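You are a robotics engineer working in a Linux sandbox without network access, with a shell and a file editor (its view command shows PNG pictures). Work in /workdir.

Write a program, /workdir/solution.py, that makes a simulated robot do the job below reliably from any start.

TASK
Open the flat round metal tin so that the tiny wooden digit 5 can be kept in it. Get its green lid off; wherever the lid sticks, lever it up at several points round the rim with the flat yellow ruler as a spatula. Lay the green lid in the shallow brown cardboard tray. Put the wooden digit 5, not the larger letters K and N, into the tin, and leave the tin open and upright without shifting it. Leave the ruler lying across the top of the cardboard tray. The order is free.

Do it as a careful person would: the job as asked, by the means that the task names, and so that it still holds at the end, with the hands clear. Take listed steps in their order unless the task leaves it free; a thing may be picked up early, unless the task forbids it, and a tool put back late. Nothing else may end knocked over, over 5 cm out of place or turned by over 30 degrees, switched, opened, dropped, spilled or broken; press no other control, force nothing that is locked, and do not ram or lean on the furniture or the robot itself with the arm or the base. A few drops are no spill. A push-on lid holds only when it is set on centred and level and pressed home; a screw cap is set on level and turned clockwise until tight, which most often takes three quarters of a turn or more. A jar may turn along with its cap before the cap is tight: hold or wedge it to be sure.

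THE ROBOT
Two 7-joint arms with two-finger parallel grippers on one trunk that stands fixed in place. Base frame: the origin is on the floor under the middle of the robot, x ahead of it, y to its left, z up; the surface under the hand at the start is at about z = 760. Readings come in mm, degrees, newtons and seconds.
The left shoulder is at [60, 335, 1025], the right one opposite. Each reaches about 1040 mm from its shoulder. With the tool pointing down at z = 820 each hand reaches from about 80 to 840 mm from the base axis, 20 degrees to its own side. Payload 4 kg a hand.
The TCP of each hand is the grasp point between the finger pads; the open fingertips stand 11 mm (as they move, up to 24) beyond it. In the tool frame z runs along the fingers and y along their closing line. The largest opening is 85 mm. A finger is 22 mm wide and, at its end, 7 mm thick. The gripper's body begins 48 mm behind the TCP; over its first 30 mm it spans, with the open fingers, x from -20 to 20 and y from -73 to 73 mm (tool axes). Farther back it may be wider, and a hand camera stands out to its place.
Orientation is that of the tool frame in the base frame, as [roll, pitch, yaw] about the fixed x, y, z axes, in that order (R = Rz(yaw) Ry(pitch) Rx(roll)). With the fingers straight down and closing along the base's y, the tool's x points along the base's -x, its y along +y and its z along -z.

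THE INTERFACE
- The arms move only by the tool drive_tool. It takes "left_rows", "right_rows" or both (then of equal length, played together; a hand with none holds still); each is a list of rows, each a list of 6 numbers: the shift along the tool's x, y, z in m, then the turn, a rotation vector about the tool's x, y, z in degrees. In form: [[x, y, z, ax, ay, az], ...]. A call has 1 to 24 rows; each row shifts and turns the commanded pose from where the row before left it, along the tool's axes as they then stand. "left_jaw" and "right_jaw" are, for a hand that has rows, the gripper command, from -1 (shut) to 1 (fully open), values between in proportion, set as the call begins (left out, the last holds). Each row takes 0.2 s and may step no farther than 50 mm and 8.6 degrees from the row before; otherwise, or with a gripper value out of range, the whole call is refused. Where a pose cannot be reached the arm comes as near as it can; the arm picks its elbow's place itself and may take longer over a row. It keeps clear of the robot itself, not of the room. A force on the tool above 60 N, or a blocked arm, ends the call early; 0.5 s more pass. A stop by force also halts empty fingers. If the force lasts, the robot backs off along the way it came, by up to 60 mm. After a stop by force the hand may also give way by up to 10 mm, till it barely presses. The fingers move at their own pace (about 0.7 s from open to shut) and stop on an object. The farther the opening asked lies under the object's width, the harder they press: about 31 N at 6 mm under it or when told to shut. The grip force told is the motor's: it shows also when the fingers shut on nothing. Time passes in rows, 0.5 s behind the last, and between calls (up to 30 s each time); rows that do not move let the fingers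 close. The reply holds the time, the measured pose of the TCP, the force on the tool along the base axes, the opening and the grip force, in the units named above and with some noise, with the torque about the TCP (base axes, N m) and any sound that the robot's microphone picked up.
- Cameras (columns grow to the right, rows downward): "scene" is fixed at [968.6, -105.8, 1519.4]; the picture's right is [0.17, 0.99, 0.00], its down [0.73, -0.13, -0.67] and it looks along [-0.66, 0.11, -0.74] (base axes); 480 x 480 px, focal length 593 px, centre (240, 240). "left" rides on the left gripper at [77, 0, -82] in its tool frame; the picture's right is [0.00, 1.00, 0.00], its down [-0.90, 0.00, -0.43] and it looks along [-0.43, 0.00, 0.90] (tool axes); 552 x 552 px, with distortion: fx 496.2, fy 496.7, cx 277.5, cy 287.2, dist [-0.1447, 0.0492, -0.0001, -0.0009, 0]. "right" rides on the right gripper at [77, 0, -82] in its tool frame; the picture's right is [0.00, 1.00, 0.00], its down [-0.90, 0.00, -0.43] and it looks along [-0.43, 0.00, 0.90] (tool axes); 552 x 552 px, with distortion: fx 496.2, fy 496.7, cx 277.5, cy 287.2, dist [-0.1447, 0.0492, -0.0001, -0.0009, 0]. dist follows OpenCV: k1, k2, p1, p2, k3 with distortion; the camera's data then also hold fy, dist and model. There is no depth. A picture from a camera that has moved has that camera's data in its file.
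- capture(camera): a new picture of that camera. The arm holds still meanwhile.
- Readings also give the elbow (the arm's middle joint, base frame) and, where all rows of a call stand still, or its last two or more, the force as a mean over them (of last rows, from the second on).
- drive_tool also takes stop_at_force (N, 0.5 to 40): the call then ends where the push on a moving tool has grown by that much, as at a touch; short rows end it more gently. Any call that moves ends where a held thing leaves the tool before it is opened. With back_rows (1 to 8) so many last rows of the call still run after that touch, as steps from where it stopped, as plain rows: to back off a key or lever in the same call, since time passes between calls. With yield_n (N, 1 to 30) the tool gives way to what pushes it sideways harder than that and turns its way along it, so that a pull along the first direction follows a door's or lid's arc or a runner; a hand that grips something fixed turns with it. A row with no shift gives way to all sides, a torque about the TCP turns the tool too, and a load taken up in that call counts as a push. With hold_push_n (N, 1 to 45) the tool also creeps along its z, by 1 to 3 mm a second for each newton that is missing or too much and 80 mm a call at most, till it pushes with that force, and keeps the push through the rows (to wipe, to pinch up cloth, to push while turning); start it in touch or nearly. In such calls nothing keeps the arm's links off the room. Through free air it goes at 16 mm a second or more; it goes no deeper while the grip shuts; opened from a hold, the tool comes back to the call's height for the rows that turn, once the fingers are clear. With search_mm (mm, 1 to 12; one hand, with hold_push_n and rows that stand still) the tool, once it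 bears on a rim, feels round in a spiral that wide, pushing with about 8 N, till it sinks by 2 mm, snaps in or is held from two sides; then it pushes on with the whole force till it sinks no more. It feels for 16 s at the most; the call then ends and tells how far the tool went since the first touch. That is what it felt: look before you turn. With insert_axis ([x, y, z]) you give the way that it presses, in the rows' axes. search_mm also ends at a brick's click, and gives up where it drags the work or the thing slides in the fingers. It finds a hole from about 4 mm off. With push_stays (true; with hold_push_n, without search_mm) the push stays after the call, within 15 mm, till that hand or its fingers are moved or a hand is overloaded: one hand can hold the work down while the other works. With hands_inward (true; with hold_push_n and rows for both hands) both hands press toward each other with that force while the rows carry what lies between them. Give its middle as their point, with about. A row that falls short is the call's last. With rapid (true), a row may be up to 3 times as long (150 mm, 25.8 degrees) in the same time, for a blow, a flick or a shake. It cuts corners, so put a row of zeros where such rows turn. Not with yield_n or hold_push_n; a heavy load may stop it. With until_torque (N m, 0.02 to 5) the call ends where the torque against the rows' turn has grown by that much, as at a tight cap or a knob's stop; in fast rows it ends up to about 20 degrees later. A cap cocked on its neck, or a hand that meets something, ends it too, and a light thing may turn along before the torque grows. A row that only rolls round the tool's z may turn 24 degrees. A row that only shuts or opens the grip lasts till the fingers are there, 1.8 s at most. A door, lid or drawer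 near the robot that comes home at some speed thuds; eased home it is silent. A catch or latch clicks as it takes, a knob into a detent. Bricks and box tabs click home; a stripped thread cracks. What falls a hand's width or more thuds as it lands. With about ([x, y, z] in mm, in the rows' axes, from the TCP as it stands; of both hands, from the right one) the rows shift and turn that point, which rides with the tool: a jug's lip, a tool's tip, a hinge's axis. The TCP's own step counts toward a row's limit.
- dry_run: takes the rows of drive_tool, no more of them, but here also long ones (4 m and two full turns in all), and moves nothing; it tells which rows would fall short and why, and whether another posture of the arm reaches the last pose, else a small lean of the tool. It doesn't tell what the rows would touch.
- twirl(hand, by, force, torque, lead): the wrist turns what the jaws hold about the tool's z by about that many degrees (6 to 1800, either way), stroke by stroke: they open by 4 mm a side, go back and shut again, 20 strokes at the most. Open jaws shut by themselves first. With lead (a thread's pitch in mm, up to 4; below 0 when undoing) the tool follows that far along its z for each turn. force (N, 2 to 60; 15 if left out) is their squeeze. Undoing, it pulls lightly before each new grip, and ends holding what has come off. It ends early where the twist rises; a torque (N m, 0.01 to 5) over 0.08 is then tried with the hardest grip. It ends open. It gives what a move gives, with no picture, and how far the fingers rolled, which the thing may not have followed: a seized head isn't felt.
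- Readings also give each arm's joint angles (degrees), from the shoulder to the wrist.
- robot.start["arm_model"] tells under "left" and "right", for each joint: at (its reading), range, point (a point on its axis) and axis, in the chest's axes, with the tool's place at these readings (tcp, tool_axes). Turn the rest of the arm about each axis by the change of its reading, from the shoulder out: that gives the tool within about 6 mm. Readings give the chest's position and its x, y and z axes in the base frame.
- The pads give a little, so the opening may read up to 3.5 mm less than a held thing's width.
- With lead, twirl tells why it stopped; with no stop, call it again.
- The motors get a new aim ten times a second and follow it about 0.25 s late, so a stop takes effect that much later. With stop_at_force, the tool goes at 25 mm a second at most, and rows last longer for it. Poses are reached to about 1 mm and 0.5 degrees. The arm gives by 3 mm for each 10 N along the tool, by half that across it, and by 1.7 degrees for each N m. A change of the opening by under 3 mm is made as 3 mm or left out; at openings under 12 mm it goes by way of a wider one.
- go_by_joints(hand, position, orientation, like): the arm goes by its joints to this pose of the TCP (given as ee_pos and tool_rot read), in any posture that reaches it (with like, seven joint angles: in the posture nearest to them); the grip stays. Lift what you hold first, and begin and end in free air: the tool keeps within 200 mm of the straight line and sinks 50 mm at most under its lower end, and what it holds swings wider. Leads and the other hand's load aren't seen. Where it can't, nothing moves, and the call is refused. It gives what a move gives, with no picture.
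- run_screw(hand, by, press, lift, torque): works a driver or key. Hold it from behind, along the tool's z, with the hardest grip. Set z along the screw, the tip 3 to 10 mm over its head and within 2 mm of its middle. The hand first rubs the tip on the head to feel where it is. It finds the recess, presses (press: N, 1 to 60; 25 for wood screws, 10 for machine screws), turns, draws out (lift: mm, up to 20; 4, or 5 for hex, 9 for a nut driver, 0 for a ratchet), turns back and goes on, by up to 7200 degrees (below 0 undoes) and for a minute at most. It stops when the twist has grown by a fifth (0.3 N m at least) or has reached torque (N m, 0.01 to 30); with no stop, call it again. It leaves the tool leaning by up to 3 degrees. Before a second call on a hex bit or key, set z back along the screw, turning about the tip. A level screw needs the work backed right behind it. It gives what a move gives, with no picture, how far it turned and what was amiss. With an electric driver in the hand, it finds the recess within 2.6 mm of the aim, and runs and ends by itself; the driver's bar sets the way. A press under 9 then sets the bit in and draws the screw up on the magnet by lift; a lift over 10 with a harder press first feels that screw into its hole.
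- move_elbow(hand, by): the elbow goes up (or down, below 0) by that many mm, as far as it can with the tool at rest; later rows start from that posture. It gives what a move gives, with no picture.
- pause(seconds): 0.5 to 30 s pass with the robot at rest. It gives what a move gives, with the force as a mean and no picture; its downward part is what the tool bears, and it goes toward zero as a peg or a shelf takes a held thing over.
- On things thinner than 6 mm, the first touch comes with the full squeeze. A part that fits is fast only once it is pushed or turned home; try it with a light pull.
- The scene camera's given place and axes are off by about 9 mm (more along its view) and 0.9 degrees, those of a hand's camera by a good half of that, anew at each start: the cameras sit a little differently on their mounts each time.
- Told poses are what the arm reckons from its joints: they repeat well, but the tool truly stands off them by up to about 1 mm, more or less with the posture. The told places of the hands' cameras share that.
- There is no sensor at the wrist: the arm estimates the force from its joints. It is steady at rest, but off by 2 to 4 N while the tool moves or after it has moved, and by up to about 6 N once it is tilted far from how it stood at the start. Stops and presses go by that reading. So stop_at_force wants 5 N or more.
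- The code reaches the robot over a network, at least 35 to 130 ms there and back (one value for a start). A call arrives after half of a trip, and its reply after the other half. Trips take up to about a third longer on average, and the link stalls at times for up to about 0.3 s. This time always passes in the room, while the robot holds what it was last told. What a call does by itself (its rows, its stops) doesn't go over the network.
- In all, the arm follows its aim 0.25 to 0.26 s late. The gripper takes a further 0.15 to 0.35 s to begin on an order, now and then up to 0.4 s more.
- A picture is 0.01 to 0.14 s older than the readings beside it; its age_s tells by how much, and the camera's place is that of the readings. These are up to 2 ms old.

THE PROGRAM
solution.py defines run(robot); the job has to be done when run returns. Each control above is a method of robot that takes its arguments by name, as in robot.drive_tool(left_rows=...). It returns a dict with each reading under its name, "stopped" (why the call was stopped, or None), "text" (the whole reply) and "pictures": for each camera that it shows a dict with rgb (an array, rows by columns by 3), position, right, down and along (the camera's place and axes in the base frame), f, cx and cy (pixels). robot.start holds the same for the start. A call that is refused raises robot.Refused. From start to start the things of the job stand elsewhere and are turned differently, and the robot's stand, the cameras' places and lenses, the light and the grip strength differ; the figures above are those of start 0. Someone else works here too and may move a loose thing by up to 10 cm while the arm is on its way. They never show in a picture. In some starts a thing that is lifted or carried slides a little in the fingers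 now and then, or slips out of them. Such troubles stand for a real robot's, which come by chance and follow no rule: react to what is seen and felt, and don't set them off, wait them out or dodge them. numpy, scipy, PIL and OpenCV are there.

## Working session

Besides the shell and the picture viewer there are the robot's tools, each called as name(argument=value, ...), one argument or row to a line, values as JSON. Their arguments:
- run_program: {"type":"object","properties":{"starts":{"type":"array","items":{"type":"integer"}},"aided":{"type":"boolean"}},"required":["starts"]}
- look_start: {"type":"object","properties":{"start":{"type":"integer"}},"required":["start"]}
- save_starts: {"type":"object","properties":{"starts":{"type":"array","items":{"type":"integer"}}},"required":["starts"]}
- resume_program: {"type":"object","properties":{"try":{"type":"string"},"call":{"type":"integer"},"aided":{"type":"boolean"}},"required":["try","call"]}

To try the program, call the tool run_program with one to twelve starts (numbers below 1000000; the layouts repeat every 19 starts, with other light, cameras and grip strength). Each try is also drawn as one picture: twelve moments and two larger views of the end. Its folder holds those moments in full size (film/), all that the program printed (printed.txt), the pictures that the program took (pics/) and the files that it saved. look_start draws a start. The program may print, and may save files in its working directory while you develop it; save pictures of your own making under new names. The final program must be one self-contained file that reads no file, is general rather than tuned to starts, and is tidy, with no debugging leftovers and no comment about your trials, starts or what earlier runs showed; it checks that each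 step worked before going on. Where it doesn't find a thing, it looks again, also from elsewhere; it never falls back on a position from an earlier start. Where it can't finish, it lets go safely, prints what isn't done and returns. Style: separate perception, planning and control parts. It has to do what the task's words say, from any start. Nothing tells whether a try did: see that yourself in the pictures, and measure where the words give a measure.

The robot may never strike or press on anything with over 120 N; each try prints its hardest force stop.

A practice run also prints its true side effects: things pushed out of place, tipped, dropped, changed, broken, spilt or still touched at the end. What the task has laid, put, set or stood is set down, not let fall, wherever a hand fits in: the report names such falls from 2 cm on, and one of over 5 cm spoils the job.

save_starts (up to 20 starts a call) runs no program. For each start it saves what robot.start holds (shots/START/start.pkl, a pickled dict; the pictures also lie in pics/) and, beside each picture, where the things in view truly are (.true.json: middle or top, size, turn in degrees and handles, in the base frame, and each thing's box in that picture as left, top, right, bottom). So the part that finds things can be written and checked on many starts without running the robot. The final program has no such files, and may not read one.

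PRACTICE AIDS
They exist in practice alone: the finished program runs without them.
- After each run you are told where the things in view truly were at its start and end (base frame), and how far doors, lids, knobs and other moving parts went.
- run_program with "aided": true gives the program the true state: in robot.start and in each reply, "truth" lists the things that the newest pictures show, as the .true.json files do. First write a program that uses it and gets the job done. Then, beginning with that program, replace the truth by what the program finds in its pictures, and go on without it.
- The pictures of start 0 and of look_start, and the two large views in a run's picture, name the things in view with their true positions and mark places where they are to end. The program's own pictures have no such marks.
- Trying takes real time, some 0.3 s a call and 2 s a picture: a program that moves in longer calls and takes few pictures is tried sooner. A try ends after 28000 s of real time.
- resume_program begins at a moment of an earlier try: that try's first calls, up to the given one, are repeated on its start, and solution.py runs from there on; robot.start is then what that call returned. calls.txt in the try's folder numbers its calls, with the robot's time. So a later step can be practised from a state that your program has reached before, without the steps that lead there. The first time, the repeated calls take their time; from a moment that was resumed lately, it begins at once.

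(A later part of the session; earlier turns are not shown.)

```bash
cd /workdir; grep -vE '^ *[0-9]+ t=' runs/011_start19/log.txt | grep -v 'look #[0-9]*$' | cut -c1-220 | head -70
```

```text
    find_lid P(519.8,48.8,yaw -0.0,z 771.0)  tin lid=[520.0, 50.0],90.0,t0,z[771.0, 780.0]
    calibrate P(521.0,50.0,yaw -0.0,z 771.0) (array([ -4.8,   1.8,   7. ,   0.4,  -0.5,  -0. , 521. ,  50. ,   0.3]), [0.17, 0.07, 0.15, 0.16, 0.11, 0.09]) 
    calibrate P(519.5,49.4,yaw -0.0,z 771.0) (array([ -1. ,   4.2,   4.4,  -0.8,   0.1,   0.3, 519.5,  49.4,   0.2]), [0.12, 0.13, 0.23, 0.16, 0.1, 0.21]) 
    find_tray P(409.6,-164.6,yaw 50.2,z 760.0)  box lid=[409.0, -164.0],-130.0,t0,z[760.0, 785.0]
    find_ruler P(385.0,289.0,yaw 29.7,z 760.0)  ruler=[387.0, 291.0],-150.0,t0,z[760.0, 763.0]
    find_digit P(577.4,-22.0,yaw 260.0,z 760.0) [(0.96, [577.0, -22.0]), (0.95, [575.0, -23.0]), (0.7, [687.0, -67.0]), (0.61, [635.0, -66.0]), (0.58, [435.0, -28.0]), (0.56, [162.0, -362.0])] wooden digit five=[576.0, -
    plan_lever_points (85.0,145.0,205.0)  
    plan_lever_grip (Grip(side='left', along=111.0, turn=180.0),(205.0,145.0,85.0))  
    track_ruler P(386.9,290.9,yaw 29.8,z 760.0)  ruler=[387.0, 291.0],-150.0,t0,z[760.0, 763.0]
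    track_ruler None  ruler=[454.0, 311.0],-150.0,t0,z[760.0, 763.0]
!! Trouble: the thing to take is not where it was
    find_ruler P(454.0,310.5,yaw 29.9,z 760.0)  ruler=[454.0, 311.0],-150.0,t0,z[760.0, 763.0]
    plan_lever_points (85.0,145.0,205.0)  
    plan_lever_grip (Grip(side='left', along=111.0, turn=180.0),(205.0,145.0,85.0))  
    track_ruler P(453.9,310.9,yaw 29.8,z 760.0)  ruler=[454.0, 311.0],-150.0,t0,z[760.0, 763.0]
    track_ruler P(453.8,310.9,yaw 29.9,z 760.0)  ruler=[454.0, 311.0],-150.0,t0,z[760.0, 763.0]
 64 look #21 tin lid=[520.0, 50.0],90.0,t0,z[771.0, 780.0] needle tin=[520.0, 50.0],90.0,t0,z[760.0, 775.0] ruler=[341.0, -33.0],-155.0,t8,z[765.0, 811.0]
    track_lid P(519.3,49.4,yaw -0.0,z 771.0)  tin lid=[520.0, 50.0],90.0,t0,z[771.0, 780.0]
    find_ruler_tip [-44.3  -0.2 -21.8]  ruler=[341.0, -33.0],-155.0,t8,z[765.0, 811.0]
 71 look #22 tin lid=[520.0, 50.0],91.0,t6,z[768.0, 787.0] needle tin=[520.0, 50.0],90.0,t0,z[760.0, 775.0] ruler=[352.0, -29.0],-155.0,t5,z[772.0, 804.0]
 76 look #23 tin lid=[520.0, 50.0],91.0,t0,z[771.0, 780.0] needle tin=[520.0, 50.0],90.0,t0,z[760.0, 775.0] ruler=[359.0, 162.0],145.0,t8,z[766.0, 812.0]
    track_lid P(519.6,49.6,yaw -0.0,z 771.0)  tin lid=[520.0, 50.0],91.0,t0,z[771.0, 780.0]
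    find_ruler_tip None  ruler=[359.0, 162.0],145.0,t8,z[766.0, 812.0]
!! Trouble: the ruler's tip and the lid's edge are not as they should be
    find_ruler P(453.6,309.8,yaw 30.0,z 760.0)  ruler=[454.0, 311.0],-150.0,t0,z[760.0, 763.0]
    plan_lever_points (85.0,145.0,205.0)  
    plan_lever_grip (Grip(side='left', along=111.0, turn=180.0),(205.0,145.0,85.0))  
    track_ruler P(453.8,310.6,yaw 29.8,z 760.0)  ruler=[454.0, 311.0],-150.0,t0,z[760.0, 763.0]
    track_ruler P(453.7,310.3,yaw 29.9,z 760.0)  ruler=[454.0, 311.0],-150.0,t0,z[760.0, 763.0]
105 look #27 tin lid=[520.0, 50.0],91.0,t0,z[771.0, 780.0] needle tin=[520.0, 50.0],90.0,t0,z[760.0, 775.0] ruler=[359.0, 163.0],145.0,t9,z[764.0, 814.0]
    track_lid P(519.5,49.3,yaw -0.0,z 771.0)  tin lid=[520.0, 50.0],91.0,t0,z[771.0, 780.0]
    find_ruler_tip None  ruler=[359.0, 163.0],145.0,t9,z[764.0, 814.0]
!! Trouble: the ruler's tip and the lid's edge are not as they should be
    find_ruler P(453.6,310.7,yaw 29.8,z 760.0)  ruler=[454.0, 311.0],-150.0,t0,z[760.0, 763.0]
    plan_lever_points (85.0,145.0,205.0)  
    plan_lever_grip (Grip(side='left', along=111.0, turn=180.0),(205.0,145.0,85.0))  
    track_ruler P(454.0,310.8,yaw 29.6,z 760.0)  ruler=[454.0, 311.0],-150.0,t0,z[760.0, 763.0]
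    track_ruler P(454.0,310.9,yaw 29.6,z 760.0)  ruler=[454.0, 311.0],-150.0,t0,z[760.0, 763.0]
136 look #31 tin lid=[520.0, 50.0],91.0,t0,z[771.0, 780.0] needle tin=[520.0, 50.0],90.0,t0,z[760.0, 775.0] ruler=[360.0, 163.0],145.0,t8,z[765.0, 812.0]
    track_lid P(519.5,49.5,yaw -0.0,z 771.0)  tin lid=[520.0, 50.0],91.0,t0,z[771.0, 780.0]
    find_ruler_tip None  ruler=[360.0, 163.0],145.0,t8,z[765.0, 812.0]
!! Trouble: the ruler's tip and the lid's edge are not as they should be
    find_ruler P(453.7,310.9,yaw 29.5,z 760.0)  ruler=[454.0, 312.0],-150.0,t0,z[760.0, 763.0]
    plan_lever_points (85.0,145.0,205.0)  
    plan_lever_grip (Grip(side='left', along=111.0, turn=180.0),(205.0,145.0,85.0))  
    track_ruler P(453.8,311.5,yaw 29.4,z 760.0)  ruler=[454.0, 312.0],-150.0,t0,z[760.0, 763.0]
    track_ruler P(454.1,311.3,yaw 29.4,z 760.0)  ruler=[454.0, 312.0],-150.0,t0,z[760.0, 763.0]
167 look #35 tin lid=[520.0, 50.0],91.0,t0,z[771.0, 780.0] needle tin=[520.0, 50.0],90.0,t0,z[760.0, 775.0] ruler=[359.0, 163.0],145.0,t8,z[764.0, 811.0]
    track_lid P(519.7,49.6,yaw -0.0,z 771.0)  tin lid=[520.0, 50.0],91.0,t0,z[771.0, 780.0]
    find_ruler_tip [-44.6   0.1 -21.9]  ruler=[359.0, 163.0],145.0,t8,z[764.0, 811.0]
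174 look #36 tin lid=[520.0, 50.0],90.0,t6,z[768.0, 787.0] needle tin=[520.0, 50.0],90.0,t0,z[760.0, 775.0] ruler=[369.0, 157.0],145.0,t5,z[772.0, 804.0]
181 look #37 tin lid=[520.0, 50.0],91.0,t0,z[771.0, 780.0] needle tin=[520.0, 50.0],90.0,t0,z[760.0, 775.0] ruler=[537.0, 244.0],85.0,t8,z[766.0, 813.0]
    track_lid P(519.4,50.2,yaw -0.0,z 771.0)  tin lid=[520.0, 50.0],91.0,t0,z[771.0, 780.0]
    find_ruler_tip [-45.    0.2 -21.8]  ruler=[537.0, 244.0],85.0,t8,z[766.0, 813.0]
185 look #38 tin lid=[520.0, 50.0],90.0,t5,z[770.0, 786.0] needle tin=[520.0, 50.0],90.0,t0,z[760.0, 775.0] ruler=[536.0, 235.0],85.0,t5,z[773.0, 805.0]
    plan_lid_transfer (Grip(side='right', along=0.0, turn=135),P(425.6,-145.4,yaw 50.2,z 764.0),-219.77412989047266)  
    track_lid P(520.5,50.6,yaw -0.0,z 771.0)  tin lid=[520.0, 50.0],90.0,t0,z[771.0, 780.0]
    track_lid P(520.5,50.8,yaw -0.0,z 771.0)  tin lid=[520.0, 50.0],90.0,t0,z[771.0, 780.0]
    find_open_tin P(521.2,50.3,yaw 0.0,z 760.0)  needle tin=[520.0, 50.0],90.0,t0,z[760.0, 775.0]
    find_tray P(410.2,-164.3,yaw 50.2,z 760.0)  box lid=[409.0, -164.0],-130.0,t0,z[760.0, 785.0]
    find_lid P(426.5,-145.6,yaw -0.0,z 764.0)  tin lid=[426.0, -145.0],95.0,t0,z[764.0, 773.0]
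    plan_digit_grip (Grip(side='left', along=0.0, turn=270.0),14.0)  
    track_digit P(576.2,-22.8,yaw 258.0,z 760.0)  wooden digit five=[576.0, -22.0],-101.0,t0,z[760.0, 763.0]
    track_digit P(576.2,-22.8,yaw 262.0,z 760.0)  wooden digit five=[576.0, -22.0],-101.0,t0,z[760.0, 763.0]
    find_open_tin None  needle tin=[520.0, 50.0],90.0,t0,z[760.0, 775.0]
!! Trouble: the digit is not in the tin
    find_digit None [(0.49, [640.0, 97.0]), (0.49, [607.0, 95.0]), (0.46, [627.0, 16.0]), (0.45, [634.0, -67.0]), (0.45, [623.0, -105.0]), (0.44, [618.0, -188.0])] wooden digit five=[521.0, 51.0],-98.0,t0,z[764.0, 767.0]
    find_digit None [(0.69, [640.0, -285.0]), (0.56, [662.0, -279.0]), (0.52, [642.0, -242.0]), (0.49, [642.0, 97.0]), (0.49, [608.0, 95.0]), (0.48, [439.0, -38.0])] wooden digit five=[521.0, 51.0],-98.0,t0,z[764.0, 767.
    find_digit None [(0.56, [640.0, 100.0]), (0.49, [606.0, 97.0]), (0.47, [675.0, -107.0]), (0.46, [627.0, 16.0]), (0.45, [634.0, -67.0]), (0.45, [622.0, -105.0])] wooden digit five=[521.0, 51.0],-98.0,t0,z[764.0, 767.0
    find_digit None [(0.7, [120.0, 312.0]), (0.44, [328.0, 230.0]), (0.4, [321.0, 248.0]), (0.31, [502.0, 352.0]), (0.0, [270.0, 536.0])] wooden digit five=[521.0, 51.0],-98.0,t0,z[764.0, 767.0]
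```

View /workdir/runs/011_start19/film.png

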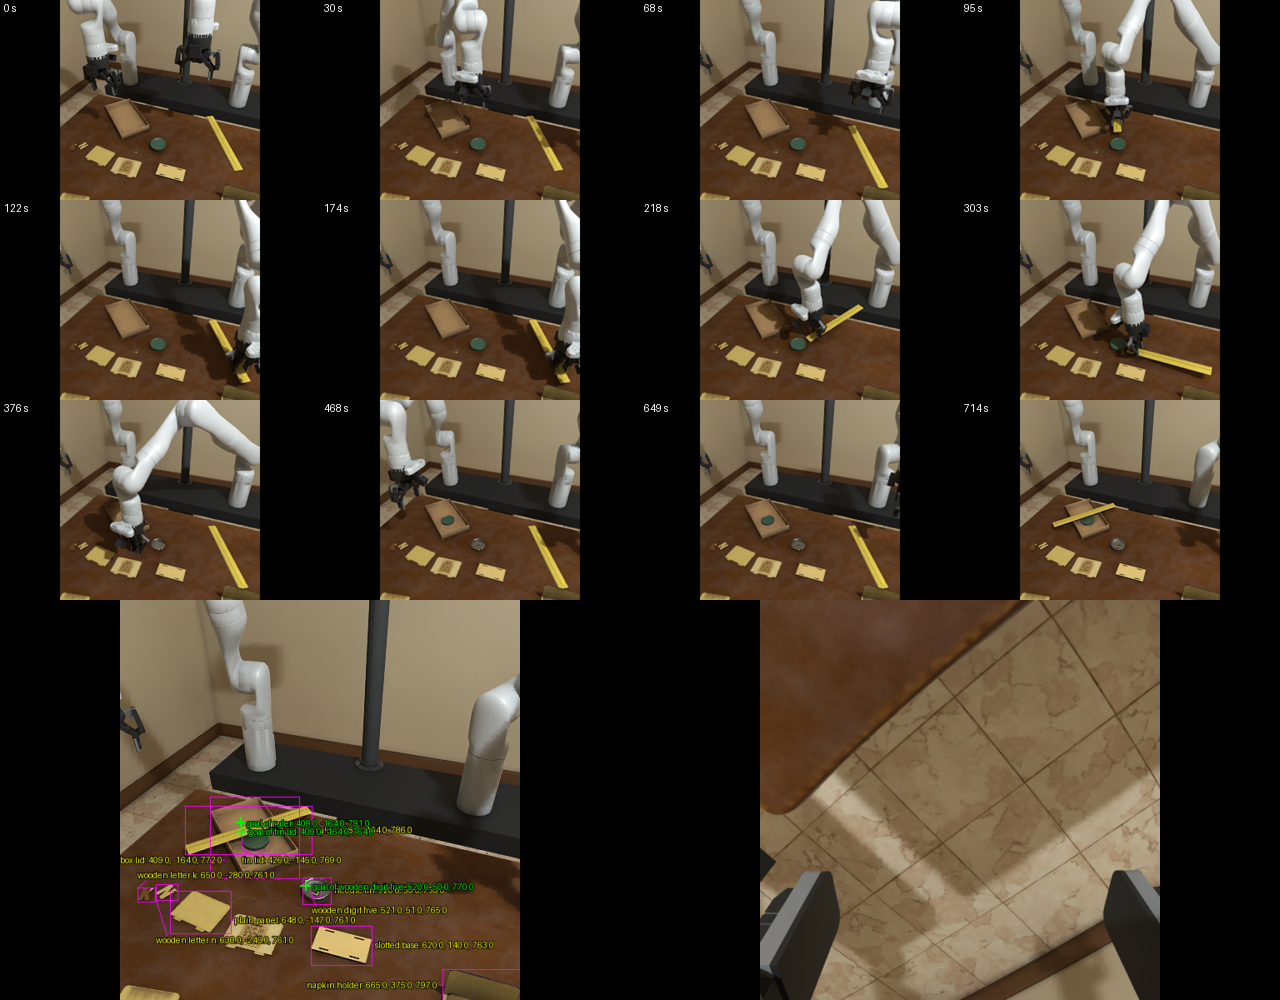

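```bash
cd /workdir && wc -l src/*.py && cat src/a_head.py
```

```text
  135 src/a_head.py
  431 src/b_perc.py
  234 src/c_plan.py
   97 src/d_ctrl.py
  316 src/e_job.py
   52 src/z_dev.py
 1265 total
"""Open the tin, lay its lid in the tray, put the digit 5 in the tin, lay the ruler across the tray.

Lengths are in mm, angles in degrees and places in the base frame, unless a name says otherwise.
"""
import copy
import itertools
import math
from dataclasses import dataclass, replace
from functools import cached_property

import cv2
import numpy as np
from scipy.optimize import least_squares
from scipy.spatial.transform import Rotation

# ======================================================================================
# The things, the robot and plain geometry
# ======================================================================================

TABLE_Z = 760.0
LID_RADIUS, LID_HEIGHT = 33.0, 9.0
LID_SEAT_Z = TABLE_Z + 11.0          # lower edge of the lid while it sits on the tin
TIN_RADIUS, TIN_HEIGHT, TIN_FLOOR = 29.0, 15.0, 3.5
RULER_LENGTH, RULER_WIDTH, RULER_HEIGHT = 312.0, 34.0, 3.0
TRAY_LENGTH, TRAY_WIDTH, TRAY_HEIGHT, TRAY_FLOOR = 244.0, 134.0, 25.0, 4.0
DIGIT_WIDTH, DIGIT_LENGTH, DIGIT_HEIGHT = 14.0, 18.0, 3.0

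FULL_OPENING = 85.0
FINGER_WIDTH = 22.0
SHOULDERS = {"left": np.array([60.0, 335.0]), "right": np.array([60.0, -335.0])}
UP = np.array([0.0, 0.0, 1.0])


def fingertip(opening):
    """How far the fingertips stand beyond the TCP at an opening."""
    return float(np.interp(opening, [0, 18, 24, 34, 42, 55, 66, 72, 85],
                           [24.2, 24.4, 24.0, 23.3, 22.3, 19.9, 17.4, 15.5, 11.0]))


def turn(vector):
    """The matrix of a rotation vector."""
    return Rotation.from_rotvec(np.asarray(vector, float), degrees=True).as_matrix()


def tool_axes(yaw, tilt=0.0):
    """The hand with its fingers down and its camera on the side away from the yaw; a tilt swings
    the fingertips toward the camera's side."""
    return turn([0, 0, yaw]) @ np.diag([-1.0, 1.0, -1.0]) @ turn([0, tilt, 0])


def heading(angle):
    return np.array([math.cos(math.radians(angle)), math.sin(math.radians(angle))])


def bearing(vector):
    return math.degrees(math.atan2(vector[1], vector[0]))


def nearest_turn(angle, to, period=360.0):
    """The angle plus whole periods, as near as can be to another."""
    return to + (angle - to + period / 2) % period - period / 2


def lifted(xy, z):
    """Points of the plane, given a height."""
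    xy = np.asarray(xy, float)
    return np.concatenate([xy, np.broadcast_to(np.asarray(z, float)[..., None], xy.shape[:-1] + (1,))], -1)


def distance(a, b):
    return float(np.linalg.norm(np.asarray(a)[:2] - np.asarray(b)[:2]))


@dataclass(frozen=True)
class Place:
    """Where a thing lies: its middle, the direction of its length, the height of its underside."""
    xy: np.ndarray
    yaw: float = 0.0
    z: float = TABLE_Z

    @property
    def axes(self):
        return np.array([heading(self.yaw), heading(self.yaw + 90)])

    def to_base(self, local):
        return self.xy + np.asarray(local, float) @ self.axes

    def to_local(self, xy):
        return (np.asarray(xy, float) - self.xy) @ self.axes.T


class Prism:
    """An upright disc or box: points of its outline with their outward normals, and two heights."""

    def __init__(self, top, bottom=0.0, radius=0.0, length=0.0, width=0.0, spacing=3.0):
        self.top, self.bottom, self.radius, self.length, self.width = top, bottom, radius, length, width
        if radius:
            self.normals = np.array([heading(angle) for angle in range(0, 360, 3)])
            self.points = radius * self.normals
            return
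        points, normals = [], []
        for normal in np.array([[1.0, 0.0], [-1.0, 0.0], [0.0, 1.0], [0.0, -1.0]]):
            depth, span = (length, width) if normal[0] else (width, length)
            for along in np.linspace(4 - span / 2, span / 2 - 4, max(14, int(span / spacing))):
                points.append(normal * depth / 2 + normal[::-1] * along)
                normals.append(normal)
        self.points, self.normals = np.array(points), np.array(normals)
        self.ends = self.normals[:, 0] != 0

    def gap(self, place, xy):
        """How far points of the plane lie outside the outline; below 0 inside it."""
        local = np.abs(place.to_local(xy))
        if self.radius:
            return np.linalg.norm(local, axis=-1) - self.radius
        beyond = local - [self.length / 2, self.width / 2]
        return np.linalg.norm(np.maximum(beyond, 0), axis=-1) + np.minimum(beyond.max(-1), 0)

    def silhouette(self, place, eye):
        """Points and normals of the outline against the background, as seen from a point."""
        xy, normals = place.to_base(self.points), self.normals @ place.axes
        side_shows = ((eye[:2] - xy) * normals).sum(1) > 0
        return lifted(xy, place.z + np.where(side_shows, self.bottom, self.top)), lifted(normals, 0.0)


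LID = Prism(7.5, bottom=1.5, radius=32.0)     # its green part, above the bare bead of its edge
TIN = Prism(TIN_HEIGHT + 5.0, radius=LID_RADIUS)     # with or without its lid
TIN_MOUTH = Prism(TIN_HEIGHT, bottom=TIN_HEIGHT, radius=TIN_RADIUS)
TRAY = Prism(TRAY_HEIGHT, length=TRAY_LENGTH, width=TRAY_WIDTH, spacing=4.0)
RULER = Prism(RULER_HEIGHT, length=RULER_LENGTH, width=RULER_WIDTH)
RULER_END = Prism(RULER_HEIGHT, length=30.0, width=RULER_WIDTH)
DIGIT = Prism(DIGIT_HEIGHT, radius=8.0)


class Trouble(Exception):
    """A step did not go as it should."""
```

```bash
cd /workdir && cat src/b_perc.py
```

```text
# ======================================================================================
# Perception
# ======================================================================================

WORK_MIDDLE, WORK_HALF = np.array([440.0, 20.0]), (340.0, 560.0)     # the part of the table in reach


def ramp(values, low, high):
    return np.clip((values - low) / (high - low), 0.0, 1.0).astype(np.float32)


def picture_axes(picture):
    return np.array([picture[key] for key in ("right", "down", "along")], float)


class Camera:
    """A hand camera: what has been learnt about its mount and its colours."""

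    def __init__(self, picture, tcp, tool):
        self.tool_to_camera = picture_axes(picture) @ tool
        self.offset = tool.T @ (np.array(picture["position"], float) - tcp)
        self.correction = np.zeros(6)    # shift and turn of the true camera, in its told axes
        self.table_tint = 0.38


class View:
    """One picture of a hand camera, with the geometry and the colour cues to measure in it."""

    def __init__(self, picture, camera, tcp, opening):
        self.camera, self.tcp, self.opening = camera, tcp, opening
        self.tool = picture_axes(picture).T @ camera.tool_to_camera
        self.rgb = cv2.GaussianBlur(np.asarray(picture["rgb"], np.float32), (0, 0), 0.7)
        self.focal = np.array([picture["f"], picture.get("fy", picture["f"])], float)
        self.centre = np.array([picture["cx"], picture["cy"]], float)
        self.dist = np.array(picture.get("dist", np.zeros(5)), float)

    def from_hand(self):
        """The same picture as if the hand stood upright at the origin, to measure what it holds."""
        view = copy.copy(self)
        view.tcp, view.tool = np.zeros(3), tool_axes(0.0)
        return view

    def frame(self, correction=None):
        """The camera's true place and axes."""
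        correction = self.camera.correction if correction is None else correction
        axes = self.camera.tool_to_camera @ self.tool.T
        return self.tcp + self.tool @ self.camera.offset + correction[:3] @ axes, turn(correction[3:]) @ axes

    def project(self, points):
        origin, axes = self.frame()
        local = (points - origin) @ axes.T
        ray = local[..., :2] / np.maximum(local[..., 2:], 1e-3)
        x, y = ray[..., 0], ray[..., 1]
        k1, k2, p1, p2, k3 = self.dist
        r2 = np.minimum(x * x + y * y, 1.2)
        gain = 1 + r2 * (k1 + r2 * (k2 + r2 * k3))
        bent = np.stack([x * (gain + 2 * p1 * y) + p2 * (r2 + 2 * x * x),
                         y * (gain + 2 * p2 * x) + p1 * (r2 + 2 * y * y)], -1)
        far = np.abs(ray).max(-1, keepdims=True) > 2.0
        return np.clip(np.where(far, ray, bent) * self.focal + self.centre, -5e3, 5e3)

    def sample(self, cue, points):
        """A cue at a 2-D array of points (0 where it cannot be read), and where it can be read."""
        pixels = self.project(points).astype(np.float32)
        values = cv2.remap(getattr(self, cue), pixels, None, cv2.INTER_LINEAR)
        seen = (cv2.remap(self.clear, pixels, None, cv2.INTER_NEAREST) > 0) & np.isfinite(values)
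        return np.where(seen, values, 0.0).astype(np.float32), seen

    @cached_property
    def clear(self):
        """The pixels that the hand's own fingers do not cover."""
        mask = np.zeros(self.rgb.shape[:2], np.uint8)
        mask[2:-2, 2:-2] = 1
        slack = 1.0 if self.camera.correction.any() else 6.0
        inner, tip = self.opening / 2 - slack, fingertip(self.opening)
        blocks = [(11 + slack, inner, inner + 10 + 2 * slack, tip - 38, tip + slack),
                  (16 + slack, inner + 4, inner + 30 + 2 * slack, -48, tip - 32 + slack)]
        for side in (-1, 1):
            for half, y0, y1, z0, z1 in blocks:
                corners = np.array([[x, side * y, z] for x in (-half, half) for y in (y0, y1) for z in (z0, z1)])
                pixels = self.project(self.tcp + corners @ self.tool.T)
                cv2.fillConvexPoly(mask, cv2.convexHull(pixels.astype(np.int32)), 0)
        return mask

    @cached_property
    def yellowness(self):
        """Hue from red to yellow, less the table's; much the same in shadow and in sheen."""
        red, green, blue = np.moveaxis(self.rgb, -1, 0)
        tint = self.camera.table_tint
        return (green - blue + 8 * tint) / (np.maximum(red - blue, 0) + 8) - tint

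    @cached_property
    def greenness(self):
        red, green = self.rgb[..., 0], self.rgb[..., 1]
        return (green - red) / (green + red + 20)

    @cached_property
    def saturation(self):
        red, blue = self.rgb[..., 0], self.rgb[..., 2]
        return (red - blue) / (red + 10)

    @cached_property
    def unlike_table(self):
        """How much yellower a pixel is than table of its paleness; unknown in white glare."""
        glare = (self.rgb[..., 0] > 248) & (self.rgb[..., 2] > 200)
        paleness = np.where(self.rgb[..., 0] > 60, 0.55 - self.saturation, 0.0)
        return np.where(glare, np.nan, self.yellowness + 0.2 * paleness)

    # The cues below run from 0 off a thing to 1 on it.

    @cached_property
    def green(self):
        return ramp(self.greenness, 0.0, 0.03) * ramp(self.rgb[..., 1] - self.rgb[..., 2], 0.0, 6.0)

    @cached_property
    def not_red(self):
        return ramp(self.greenness, -0.10, 0.06)

    @cached_property
    def metal(self):
        pale = ramp(self.greenness, -0.17, -0.10) * ramp(-self.saturation, -0.55, -0.42)
        return pale * np.maximum(ramp(self.yellowness, -0.04, 0.04), self.white) * (1 - self.green)

    @cached_property
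    def white(self):
        return ramp(self.rgb[..., 1], 246.0, 253.0)

    @cached_property
    def yellow(self):
        vivid = ramp(self.yellowness + 0.5 * (self.saturation - 0.55), 0.15, 0.3)
        return np.maximum(vivid * ramp(-self.greenness, -0.03, -0.005), self.white)

    @cached_property
    def yellow_share(self):
        """The share of a pixel that is yellow, which puts an edge at the same place in any light."""
        red, green, blue = np.moveaxis(self.rgb, -1, 0)
        excess = np.maximum(green - blue - self.camera.table_tint * (red - blue), 30 * self.white)
        return excess / np.maximum(cv2.dilate(excess, np.ones((15, 15))), 5.0)

    @cached_property
    def tan(self):
        """Cardboard, wood and all else that is less red than the table."""
        return ramp(self.unlike_table, 0.03, 0.09)

    @cached_property
    def wood(self):
        return ramp(self.unlike_table, 0.0, 0.35)

    @cached_property
    def tinted(self):
        """Wood against bare metal."""
        return ramp(self.saturation, 0.1, 0.6)

    @cached_property
    def not_table(self):
        return np.maximum(ramp(self.unlike_table, 0.05, 0.11), ramp(self.greenness, -0.05, -0.02))


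def learn_table_tint(views):
    """The table's hue: the most common one in a camera's first wide views."""
    tints = []
    for view in views:
        red, green, blue = view.rgb[(view.clear > 0) & (view.rgb[..., 0] < 250)].T
        coloured = red - blue > 25
        tints.append((green - blue)[coloured] / (red - blue)[coloured])
    tints = np.concatenate(tints)
    return float(np.median(tints[tints < 0.5]))


def grid_of(half, step):
    xs, ys = (np.arange(-int(extent / step), int(extent / step) + 1) * step for extent in half)
    return np.stack(np.meshgrid(xs, ys, indexing="ij"), -1)


def evidence(views, cue, points):
    """How the views vote on a cue at some points: from -1 (off) to 1 (on), 0 where none can tell."""
    votes, voters = 0.0, 0
    for view in views:
        values, seen = view.sample(cue, points)
        votes, voters = votes + (2 * values - 1) * seen, voters + seen
    return (votes / np.maximum(voters, 1)).astype(np.float32)


def search(views, cue, prism, z, step, count=1, border=(4.0, 14.0)):
    """The places where a shape is most nearly filled by a cue and surrounded by none, best first."""
    grid = WORK_MIDDLE + grid_of(WORK_HALF, step)
    votes = evidence(views, cue, lifted(grid, z + prism.top))
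    window = grid_of([np.linalg.norm(prism.points, axis=1).max() + border[1]] * 2, step)
    yaws = [0] if prism.radius else range(0, 180, 3)
    scores = []
    for yaw in yaws:
        gap = prism.gap(Place(np.zeros(2), yaw), window)
        inside, around = gap < 0, (gap > border[0]) & (gap < border[1])
        kernel = (inside / inside.sum() - around / around.sum()) / 2
        scores.append(cv2.filter2D(votes, -1, kernel, borderType=cv2.BORDER_CONSTANT))
    best, turns, places = np.max(scores, 0), np.argmax(scores, 0), []
    while len(places) < count and best.max() > 0.4:
        peak = np.unravel_index(best.argmax(), best.shape)
        places.append(Place(grid[peak], float(yaws[turns[peak]]), z))
        best[np.linalg.norm(grid - grid[peak], axis=-1) < 20] = 0
    return places


def find_edges(view, cue, points, normals, reach):
    """Search along each normal for the step down in a cue: offsets, where found, where in sight."""
    half, window = 24, 7
    steps = np.arange(-half - window, half + window + 1) * reach / half
    values, seen = view.sample(cue, points[:, None] + steps[:, None] * normals[:, None])
    sums = np.cumsum(np.pad(values, ((0, 0), (1, 0))), 1)
    means = (sums[:, window:] - sums[:, :-window]) / window
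    drop = means[:, :-window - 1] - means[:, window + 1:]
    rows, best = np.arange(len(points)), drop[:, 1:-1].argmax(1) + 1
    before, peak, after = drop[rows, best - 1], drop[rows, best], drop[rows, best + 1]
    fine = np.clip((after - before) / np.maximum(2 * (2 * peak - before - after), 1e-6), -1, 1)
    in_sight = seen.all(1)
    return (best + fine - half) * reach / half, in_sight & (peak > 0.35), in_sight


@dataclass(frozen=True)
class Fit:
    place: Place
    agreeing: np.ndarray     # for each point of the outline: its edge was seen where it should be
    in_sight: np.ndarray

    def holds(self, share, of_outline):
        """Enough of the outline was in sight, and enough of that showed the edge."""
        return self.in_sight.mean() >= of_outline and self.agreeing.sum() >= share * self.in_sight.sum()


def fit_outline(views, cue, prism, guess, reaches, tolerance, free_height=False):
    """Slide and turn an outline onto the edges of a cue, searching over ever shorter reaches."""
    place = guess
    stiffness = np.diag([0.05, 0.05, 1e6 if prism.radius else 0.05, 0.02 if free_height else 1e6])
    for reach in reaches:
        measured = []
        for view in views:
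            eye = view.frame()[0]
            points, normals = prism.silhouette(place, eye)
            arm = points[:, :2] - place.xy
            swing = np.radians(arm[:, 0] * normals[:, 1] - arm[:, 1] * normals[:, 0])
            rise = ((points - eye) * normals).sum(1) / (eye[2] - points[:, 2])
            slopes = np.column_stack([normals[:, :2], swing, rise])
            measured.append((slopes, *find_edges(view, cue, points, normals, reach)))
        slopes, offsets, found, in_sight = map(np.array, zip(*measured))
        step = np.zeros(4)
        for scale in reach / np.array([1, 1, 2, 2, 4, 4, 6, 6]):
            weighted = slopes[found].T / (1 + ((offsets - slopes @ step)[found] / scale) ** 2) ** 2
            step = np.linalg.solve(weighted @ slopes[found] + stiffness, weighted @ offsets[found])
        place = Place(place.xy + step[:2], place.yaw + step[2], place.z + step[3])
    agreeing = found & (np.abs(offsets - slopes @ step) < tolerance)
    return Fit(place, agreeing.any(0), in_sight.any(0))


def calibrate(views, lid):
    """Correct a camera's mount so that its views of the closed tin agree; the lid's place, or None."""
    camera = views[0].camera
    before = camera.correction

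    def misfits(unknown):
        errors = []
        for view, rays, heights in sightings:
            origin, axes = view.frame(unknown[:6])
            rays = rays @ axes
            xy = origin[:2] + rays[:, :2] * ((heights - origin[2]) / rays[:, 2])[:, None]
            errors.append(np.linalg.norm(xy - unknown[6:8], axis=1) - LID.radius - unknown[8])
        return errors

    def residuals(unknown):
        return np.concatenate(misfits(unknown) + [unknown[:3] / 20, unknown[3:6] / 2, unknown[8:]])

    for _ in range(3):
        sightings = []
        for view in views:
            fit = fit_outline([view], "not_red", LID, lid, (20, 12, 6, 5), 3.0)
            if fit.holds(0.5, 0.6):
                origin, axes = view.frame()
                points, normals = LID.silhouette(fit.place, origin)
                offsets, found, _ = find_edges(view, "not_red", points, normals, 4.0)
                edge = (points + offsets[:, None] * normals)[found]
                sightings.append((view, (edge - origin) @ axes.T, edge[:, 2]))
        if len(sightings) < len(views) - 1:
            break
        solution = least_squares(residuals, np.r_[camera.correction, lid.xy, 0], loss="soft_l1", f_scale=0.3).x
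        camera.correction, lid = solution[:6], replace(lid, xy=solution[6:8])
        #DEV
        calibrate.info = (solution.round(2), [round(float(np.median(np.abs(e))), 2) for e in misfits(solution)])
        #END
    else:
        if max(np.median(np.abs(errors)) for errors in misfits(solution)) < 0.9:
            return lid
    camera.correction = before
    return None


def find_lid(views, z):
    """The green lid with its lower edge at a height, or None."""
    for guess in search(views, "green", LID, z, 3.0, count=2):
        for view in views:
            fit = fit_outline([view], "not_red", LID, guess, (14, 8, 5, 5), 3.0)
            if fit.holds(0.6, 0.5):
                return fit.place
    return None


def track_lid(view, guess):
    """The lid, exactly, from a close view of a part of it near where it should be, or None."""
    fit = fit_outline([view], "not_red", LID, guess, (8, 4, 2.5, 2.5), 0.8)
    return fit.place if fit.holds(0.7, 0.25) else None


def find_open_tin(views, guess=None):
    """The bare metal of the open tin, near a guess or anywhere, or None."""
    for start in [guess] if guess else search(views, "metal", TIN_MOUTH, TABLE_Z, 3.0, count=3):
        fit = fit_outline(views, "metal", TIN_MOUTH, start, (10, 6, 4, 4), 1.5)
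        inside = evidence(views, "metal", lifted(fit.place.xy + grid_of((19, 19), 2.0), TABLE_Z + TIN_HEIGHT))
        if fit.holds(0.55, 0.4) and inside.sum() > 0.2 * np.abs(inside).sum():
            return fit.place
    return None


def find_tray(views):
    for guess in search(views, "tan", TRAY, TABLE_Z, 4.0, count=2, border=(8.0, 24.0)):
        fit = fit_outline(views, "tan", TRAY, guess, (20, 12, 8, 8), 4.0)
        if fit.holds(0.6, 0.6):
            return fit.place
    return None


def track_ruler(view, guess):
    """The ruler near a guess, or None; with neither end in sight it is not moved along itself."""
    fit = fit_outline([view], "yellow", RULER, guess, (8, 5, 3), 1.5)
    ends_agree = 2 * fit.agreeing[RULER.ends].sum() >= fit.in_sight[RULER.ends].sum() - 4
    return fit.place if fit.holds(0.7, 0.06) and ends_agree else None


def find_ruler(views, z=TABLE_Z):
    """The ruler with at least one of its ends in sight, or None."""
    for guess in search(views, "yellow", RULER, z, 3.0, count=2):
        fit = fit_outline(views, "yellow", RULER, guess, (14, 10, 6, 6), 3.0)
        if fit.holds(0.65, 0.3) and fit.agreeing[RULER.ends].sum() >= 8:
            return fit.place
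    return None


def find_ruler_tip(view, expected):
    """The middle of the top edge of the held ruler's near end, in the upright hand's axes, or None."""
    view = view.from_hand()
    guess = Place(expected[:2] + [RULER_END.length / 2, 0], 0.0, expected[2] - RULER_HEIGHT)
    rough = fit_outline([view], "yellow", RULER_END, guess, (14, 8, 4), 0.7, free_height=True)
    fit = fit_outline([view], "yellow_share", RULER_END, rough.place, (2.0, 1.5), 0.7, free_height=True)
    for normal in ([-1, 0], [0, 1], [0, -1]):
        if fit.agreeing[RULER_END.normals @ normal > 0.5].mean() < 0.5:
            return None
    return lifted(fit.place.to_base([-RULER_END.length / 2, 0]), fit.place.z + RULER_HEIGHT)


def glyph_five(local):
    """The digit's face in its own axes; the bar and the stem are of lighter wood than the bowl."""
    x, y = local[..., 0], local[..., 1]
    bar = (x > -7) & (y < 9.2) & (((x < 6.3) & (y > 5.5)) | ((x < -3.3) & (y > -2.0)))
    radius = np.hypot(x, y + 2.5)
    bowl = (radius > 2.6) & (radius < 6.9) & ~((x < 0) & (y > -3.4) & (y < -2.0))
    return np.maximum(bar, 0.6 * bowl).astype(np.float32)


def match_digit(view, cue, guess, reach, step):
    """The best match of the digit, either face up, within a reach of a guess: (score, place)."""
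    grid, window = guess.xy + grid_of([reach + 15] * 2, step), grid_of((15, 15), step)
    values, seen = view.sample(cue, lifted(grid, guess.z + DIGIT_HEIGHT))
    if seen.mean() < 0.5:
        return 0.0, guess
    values = cv2.GaussianBlur(np.where(seen, values, np.median(values[seen])), (0, 0), 0.6 / step)
    values += np.random.default_rng(0).normal(0, 0.02, values.shape).astype(np.float32)

    def match(yaw, face):
        template = glyph_five(Place(np.zeros(2), yaw).to_local(window) * [face, 1])
        scores = cv2.matchTemplate(values, cv2.GaussianBlur(template, (0, 0), 0.8 / step), cv2.TM_CCOEFF_NORMED)
        peak = np.array(np.unravel_index(scores.argmax(), scores.shape))
        return float(scores.max()), yaw, face, tuple(peak + len(window) // 2)

    _, rough, face, _ = max(match(yaw, face) for yaw in range(0, 360, 10) for face in (1, -1))
    score, yaw, _, peak = max(match(rough + extra, face) for extra in range(-6, 7, 2))
    return score, Place(grid[peak], float(yaw), guess.z)


def find_digit(views, z=TABLE_Z):
    """The digit 5 among the small wooden things in sight, or None."""
    matches = [match_digit(view, "wood", guess, 7.0, 0.6) for view in views
               for guess in search([view], "tan", DIGIT, z, 1.5, count=6, border=(5.0, 11.0))]
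    score, place = max(matches, key=lambda match: match[0], default=(0.0, None))
    #DEV
    find_digit.info = sorted([(round(s, 2), p.xy.round().tolist()) for s, p in matches], reverse=True)[:6]
    #END
    return place if score > 0.8 else None


def track_digit(view, guess, cue="wood"):
    """The digit, exactly, from a close view of where it should be, or None."""
    score, place = match_digit(view, cue, guess, 9.0, 0.4)
    return place if score > 0.72 else None


def digit_in_tin(view, tin):
    floor = Place(tin.xy, 0.0, TABLE_Z + TIN_FLOOR)
    score, place = match_digit(view, "tinted", floor, 14.0, 0.5)
    #DEV
    digit_in_tin.info = round(score, 2)
    #END
    return score > 0.65 and distance(place.xy, tin.xy) < TIN_RADIUS - 8


class Clutter:
    """A map of where the table top is not bare, leaving out the things of the job."""
    STEP = 3.0

    def __init__(self, views, things):
        grid = WORK_MIDDLE + grid_of(WORK_HALF, self.STEP)
        votes = cv2.blur(evidence(views, "not_table", lifted(grid, TABLE_Z)), (2, 2))
        near_rows = grid[:, 0, 0] < WORK_MIDDLE[0] - 60
        off_table = near_rows & ((votes > 0).sum(1) > (votes < 0).sum(1))
        self.origin, self.table_edge = grid[0, 0], grid[off_table, 0, 0].max(initial=grid[0, 0, 0])
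        self.cells = (votes > 0.4) & (grid[..., 0] > self.table_edge + 10)
        for prism, place in things:
            self.cells &= prism.gap(place, grid) > 6 + 0.7 * prism.top

    def share(self, xy):
        """The share of some points that lie on clutter."""
        index = np.clip(np.rint((xy - self.origin) / self.STEP).astype(int), 0, np.array(self.cells.shape) - 1)
        return float(self.cells[index[..., 0], index[..., 1]].mean())
```

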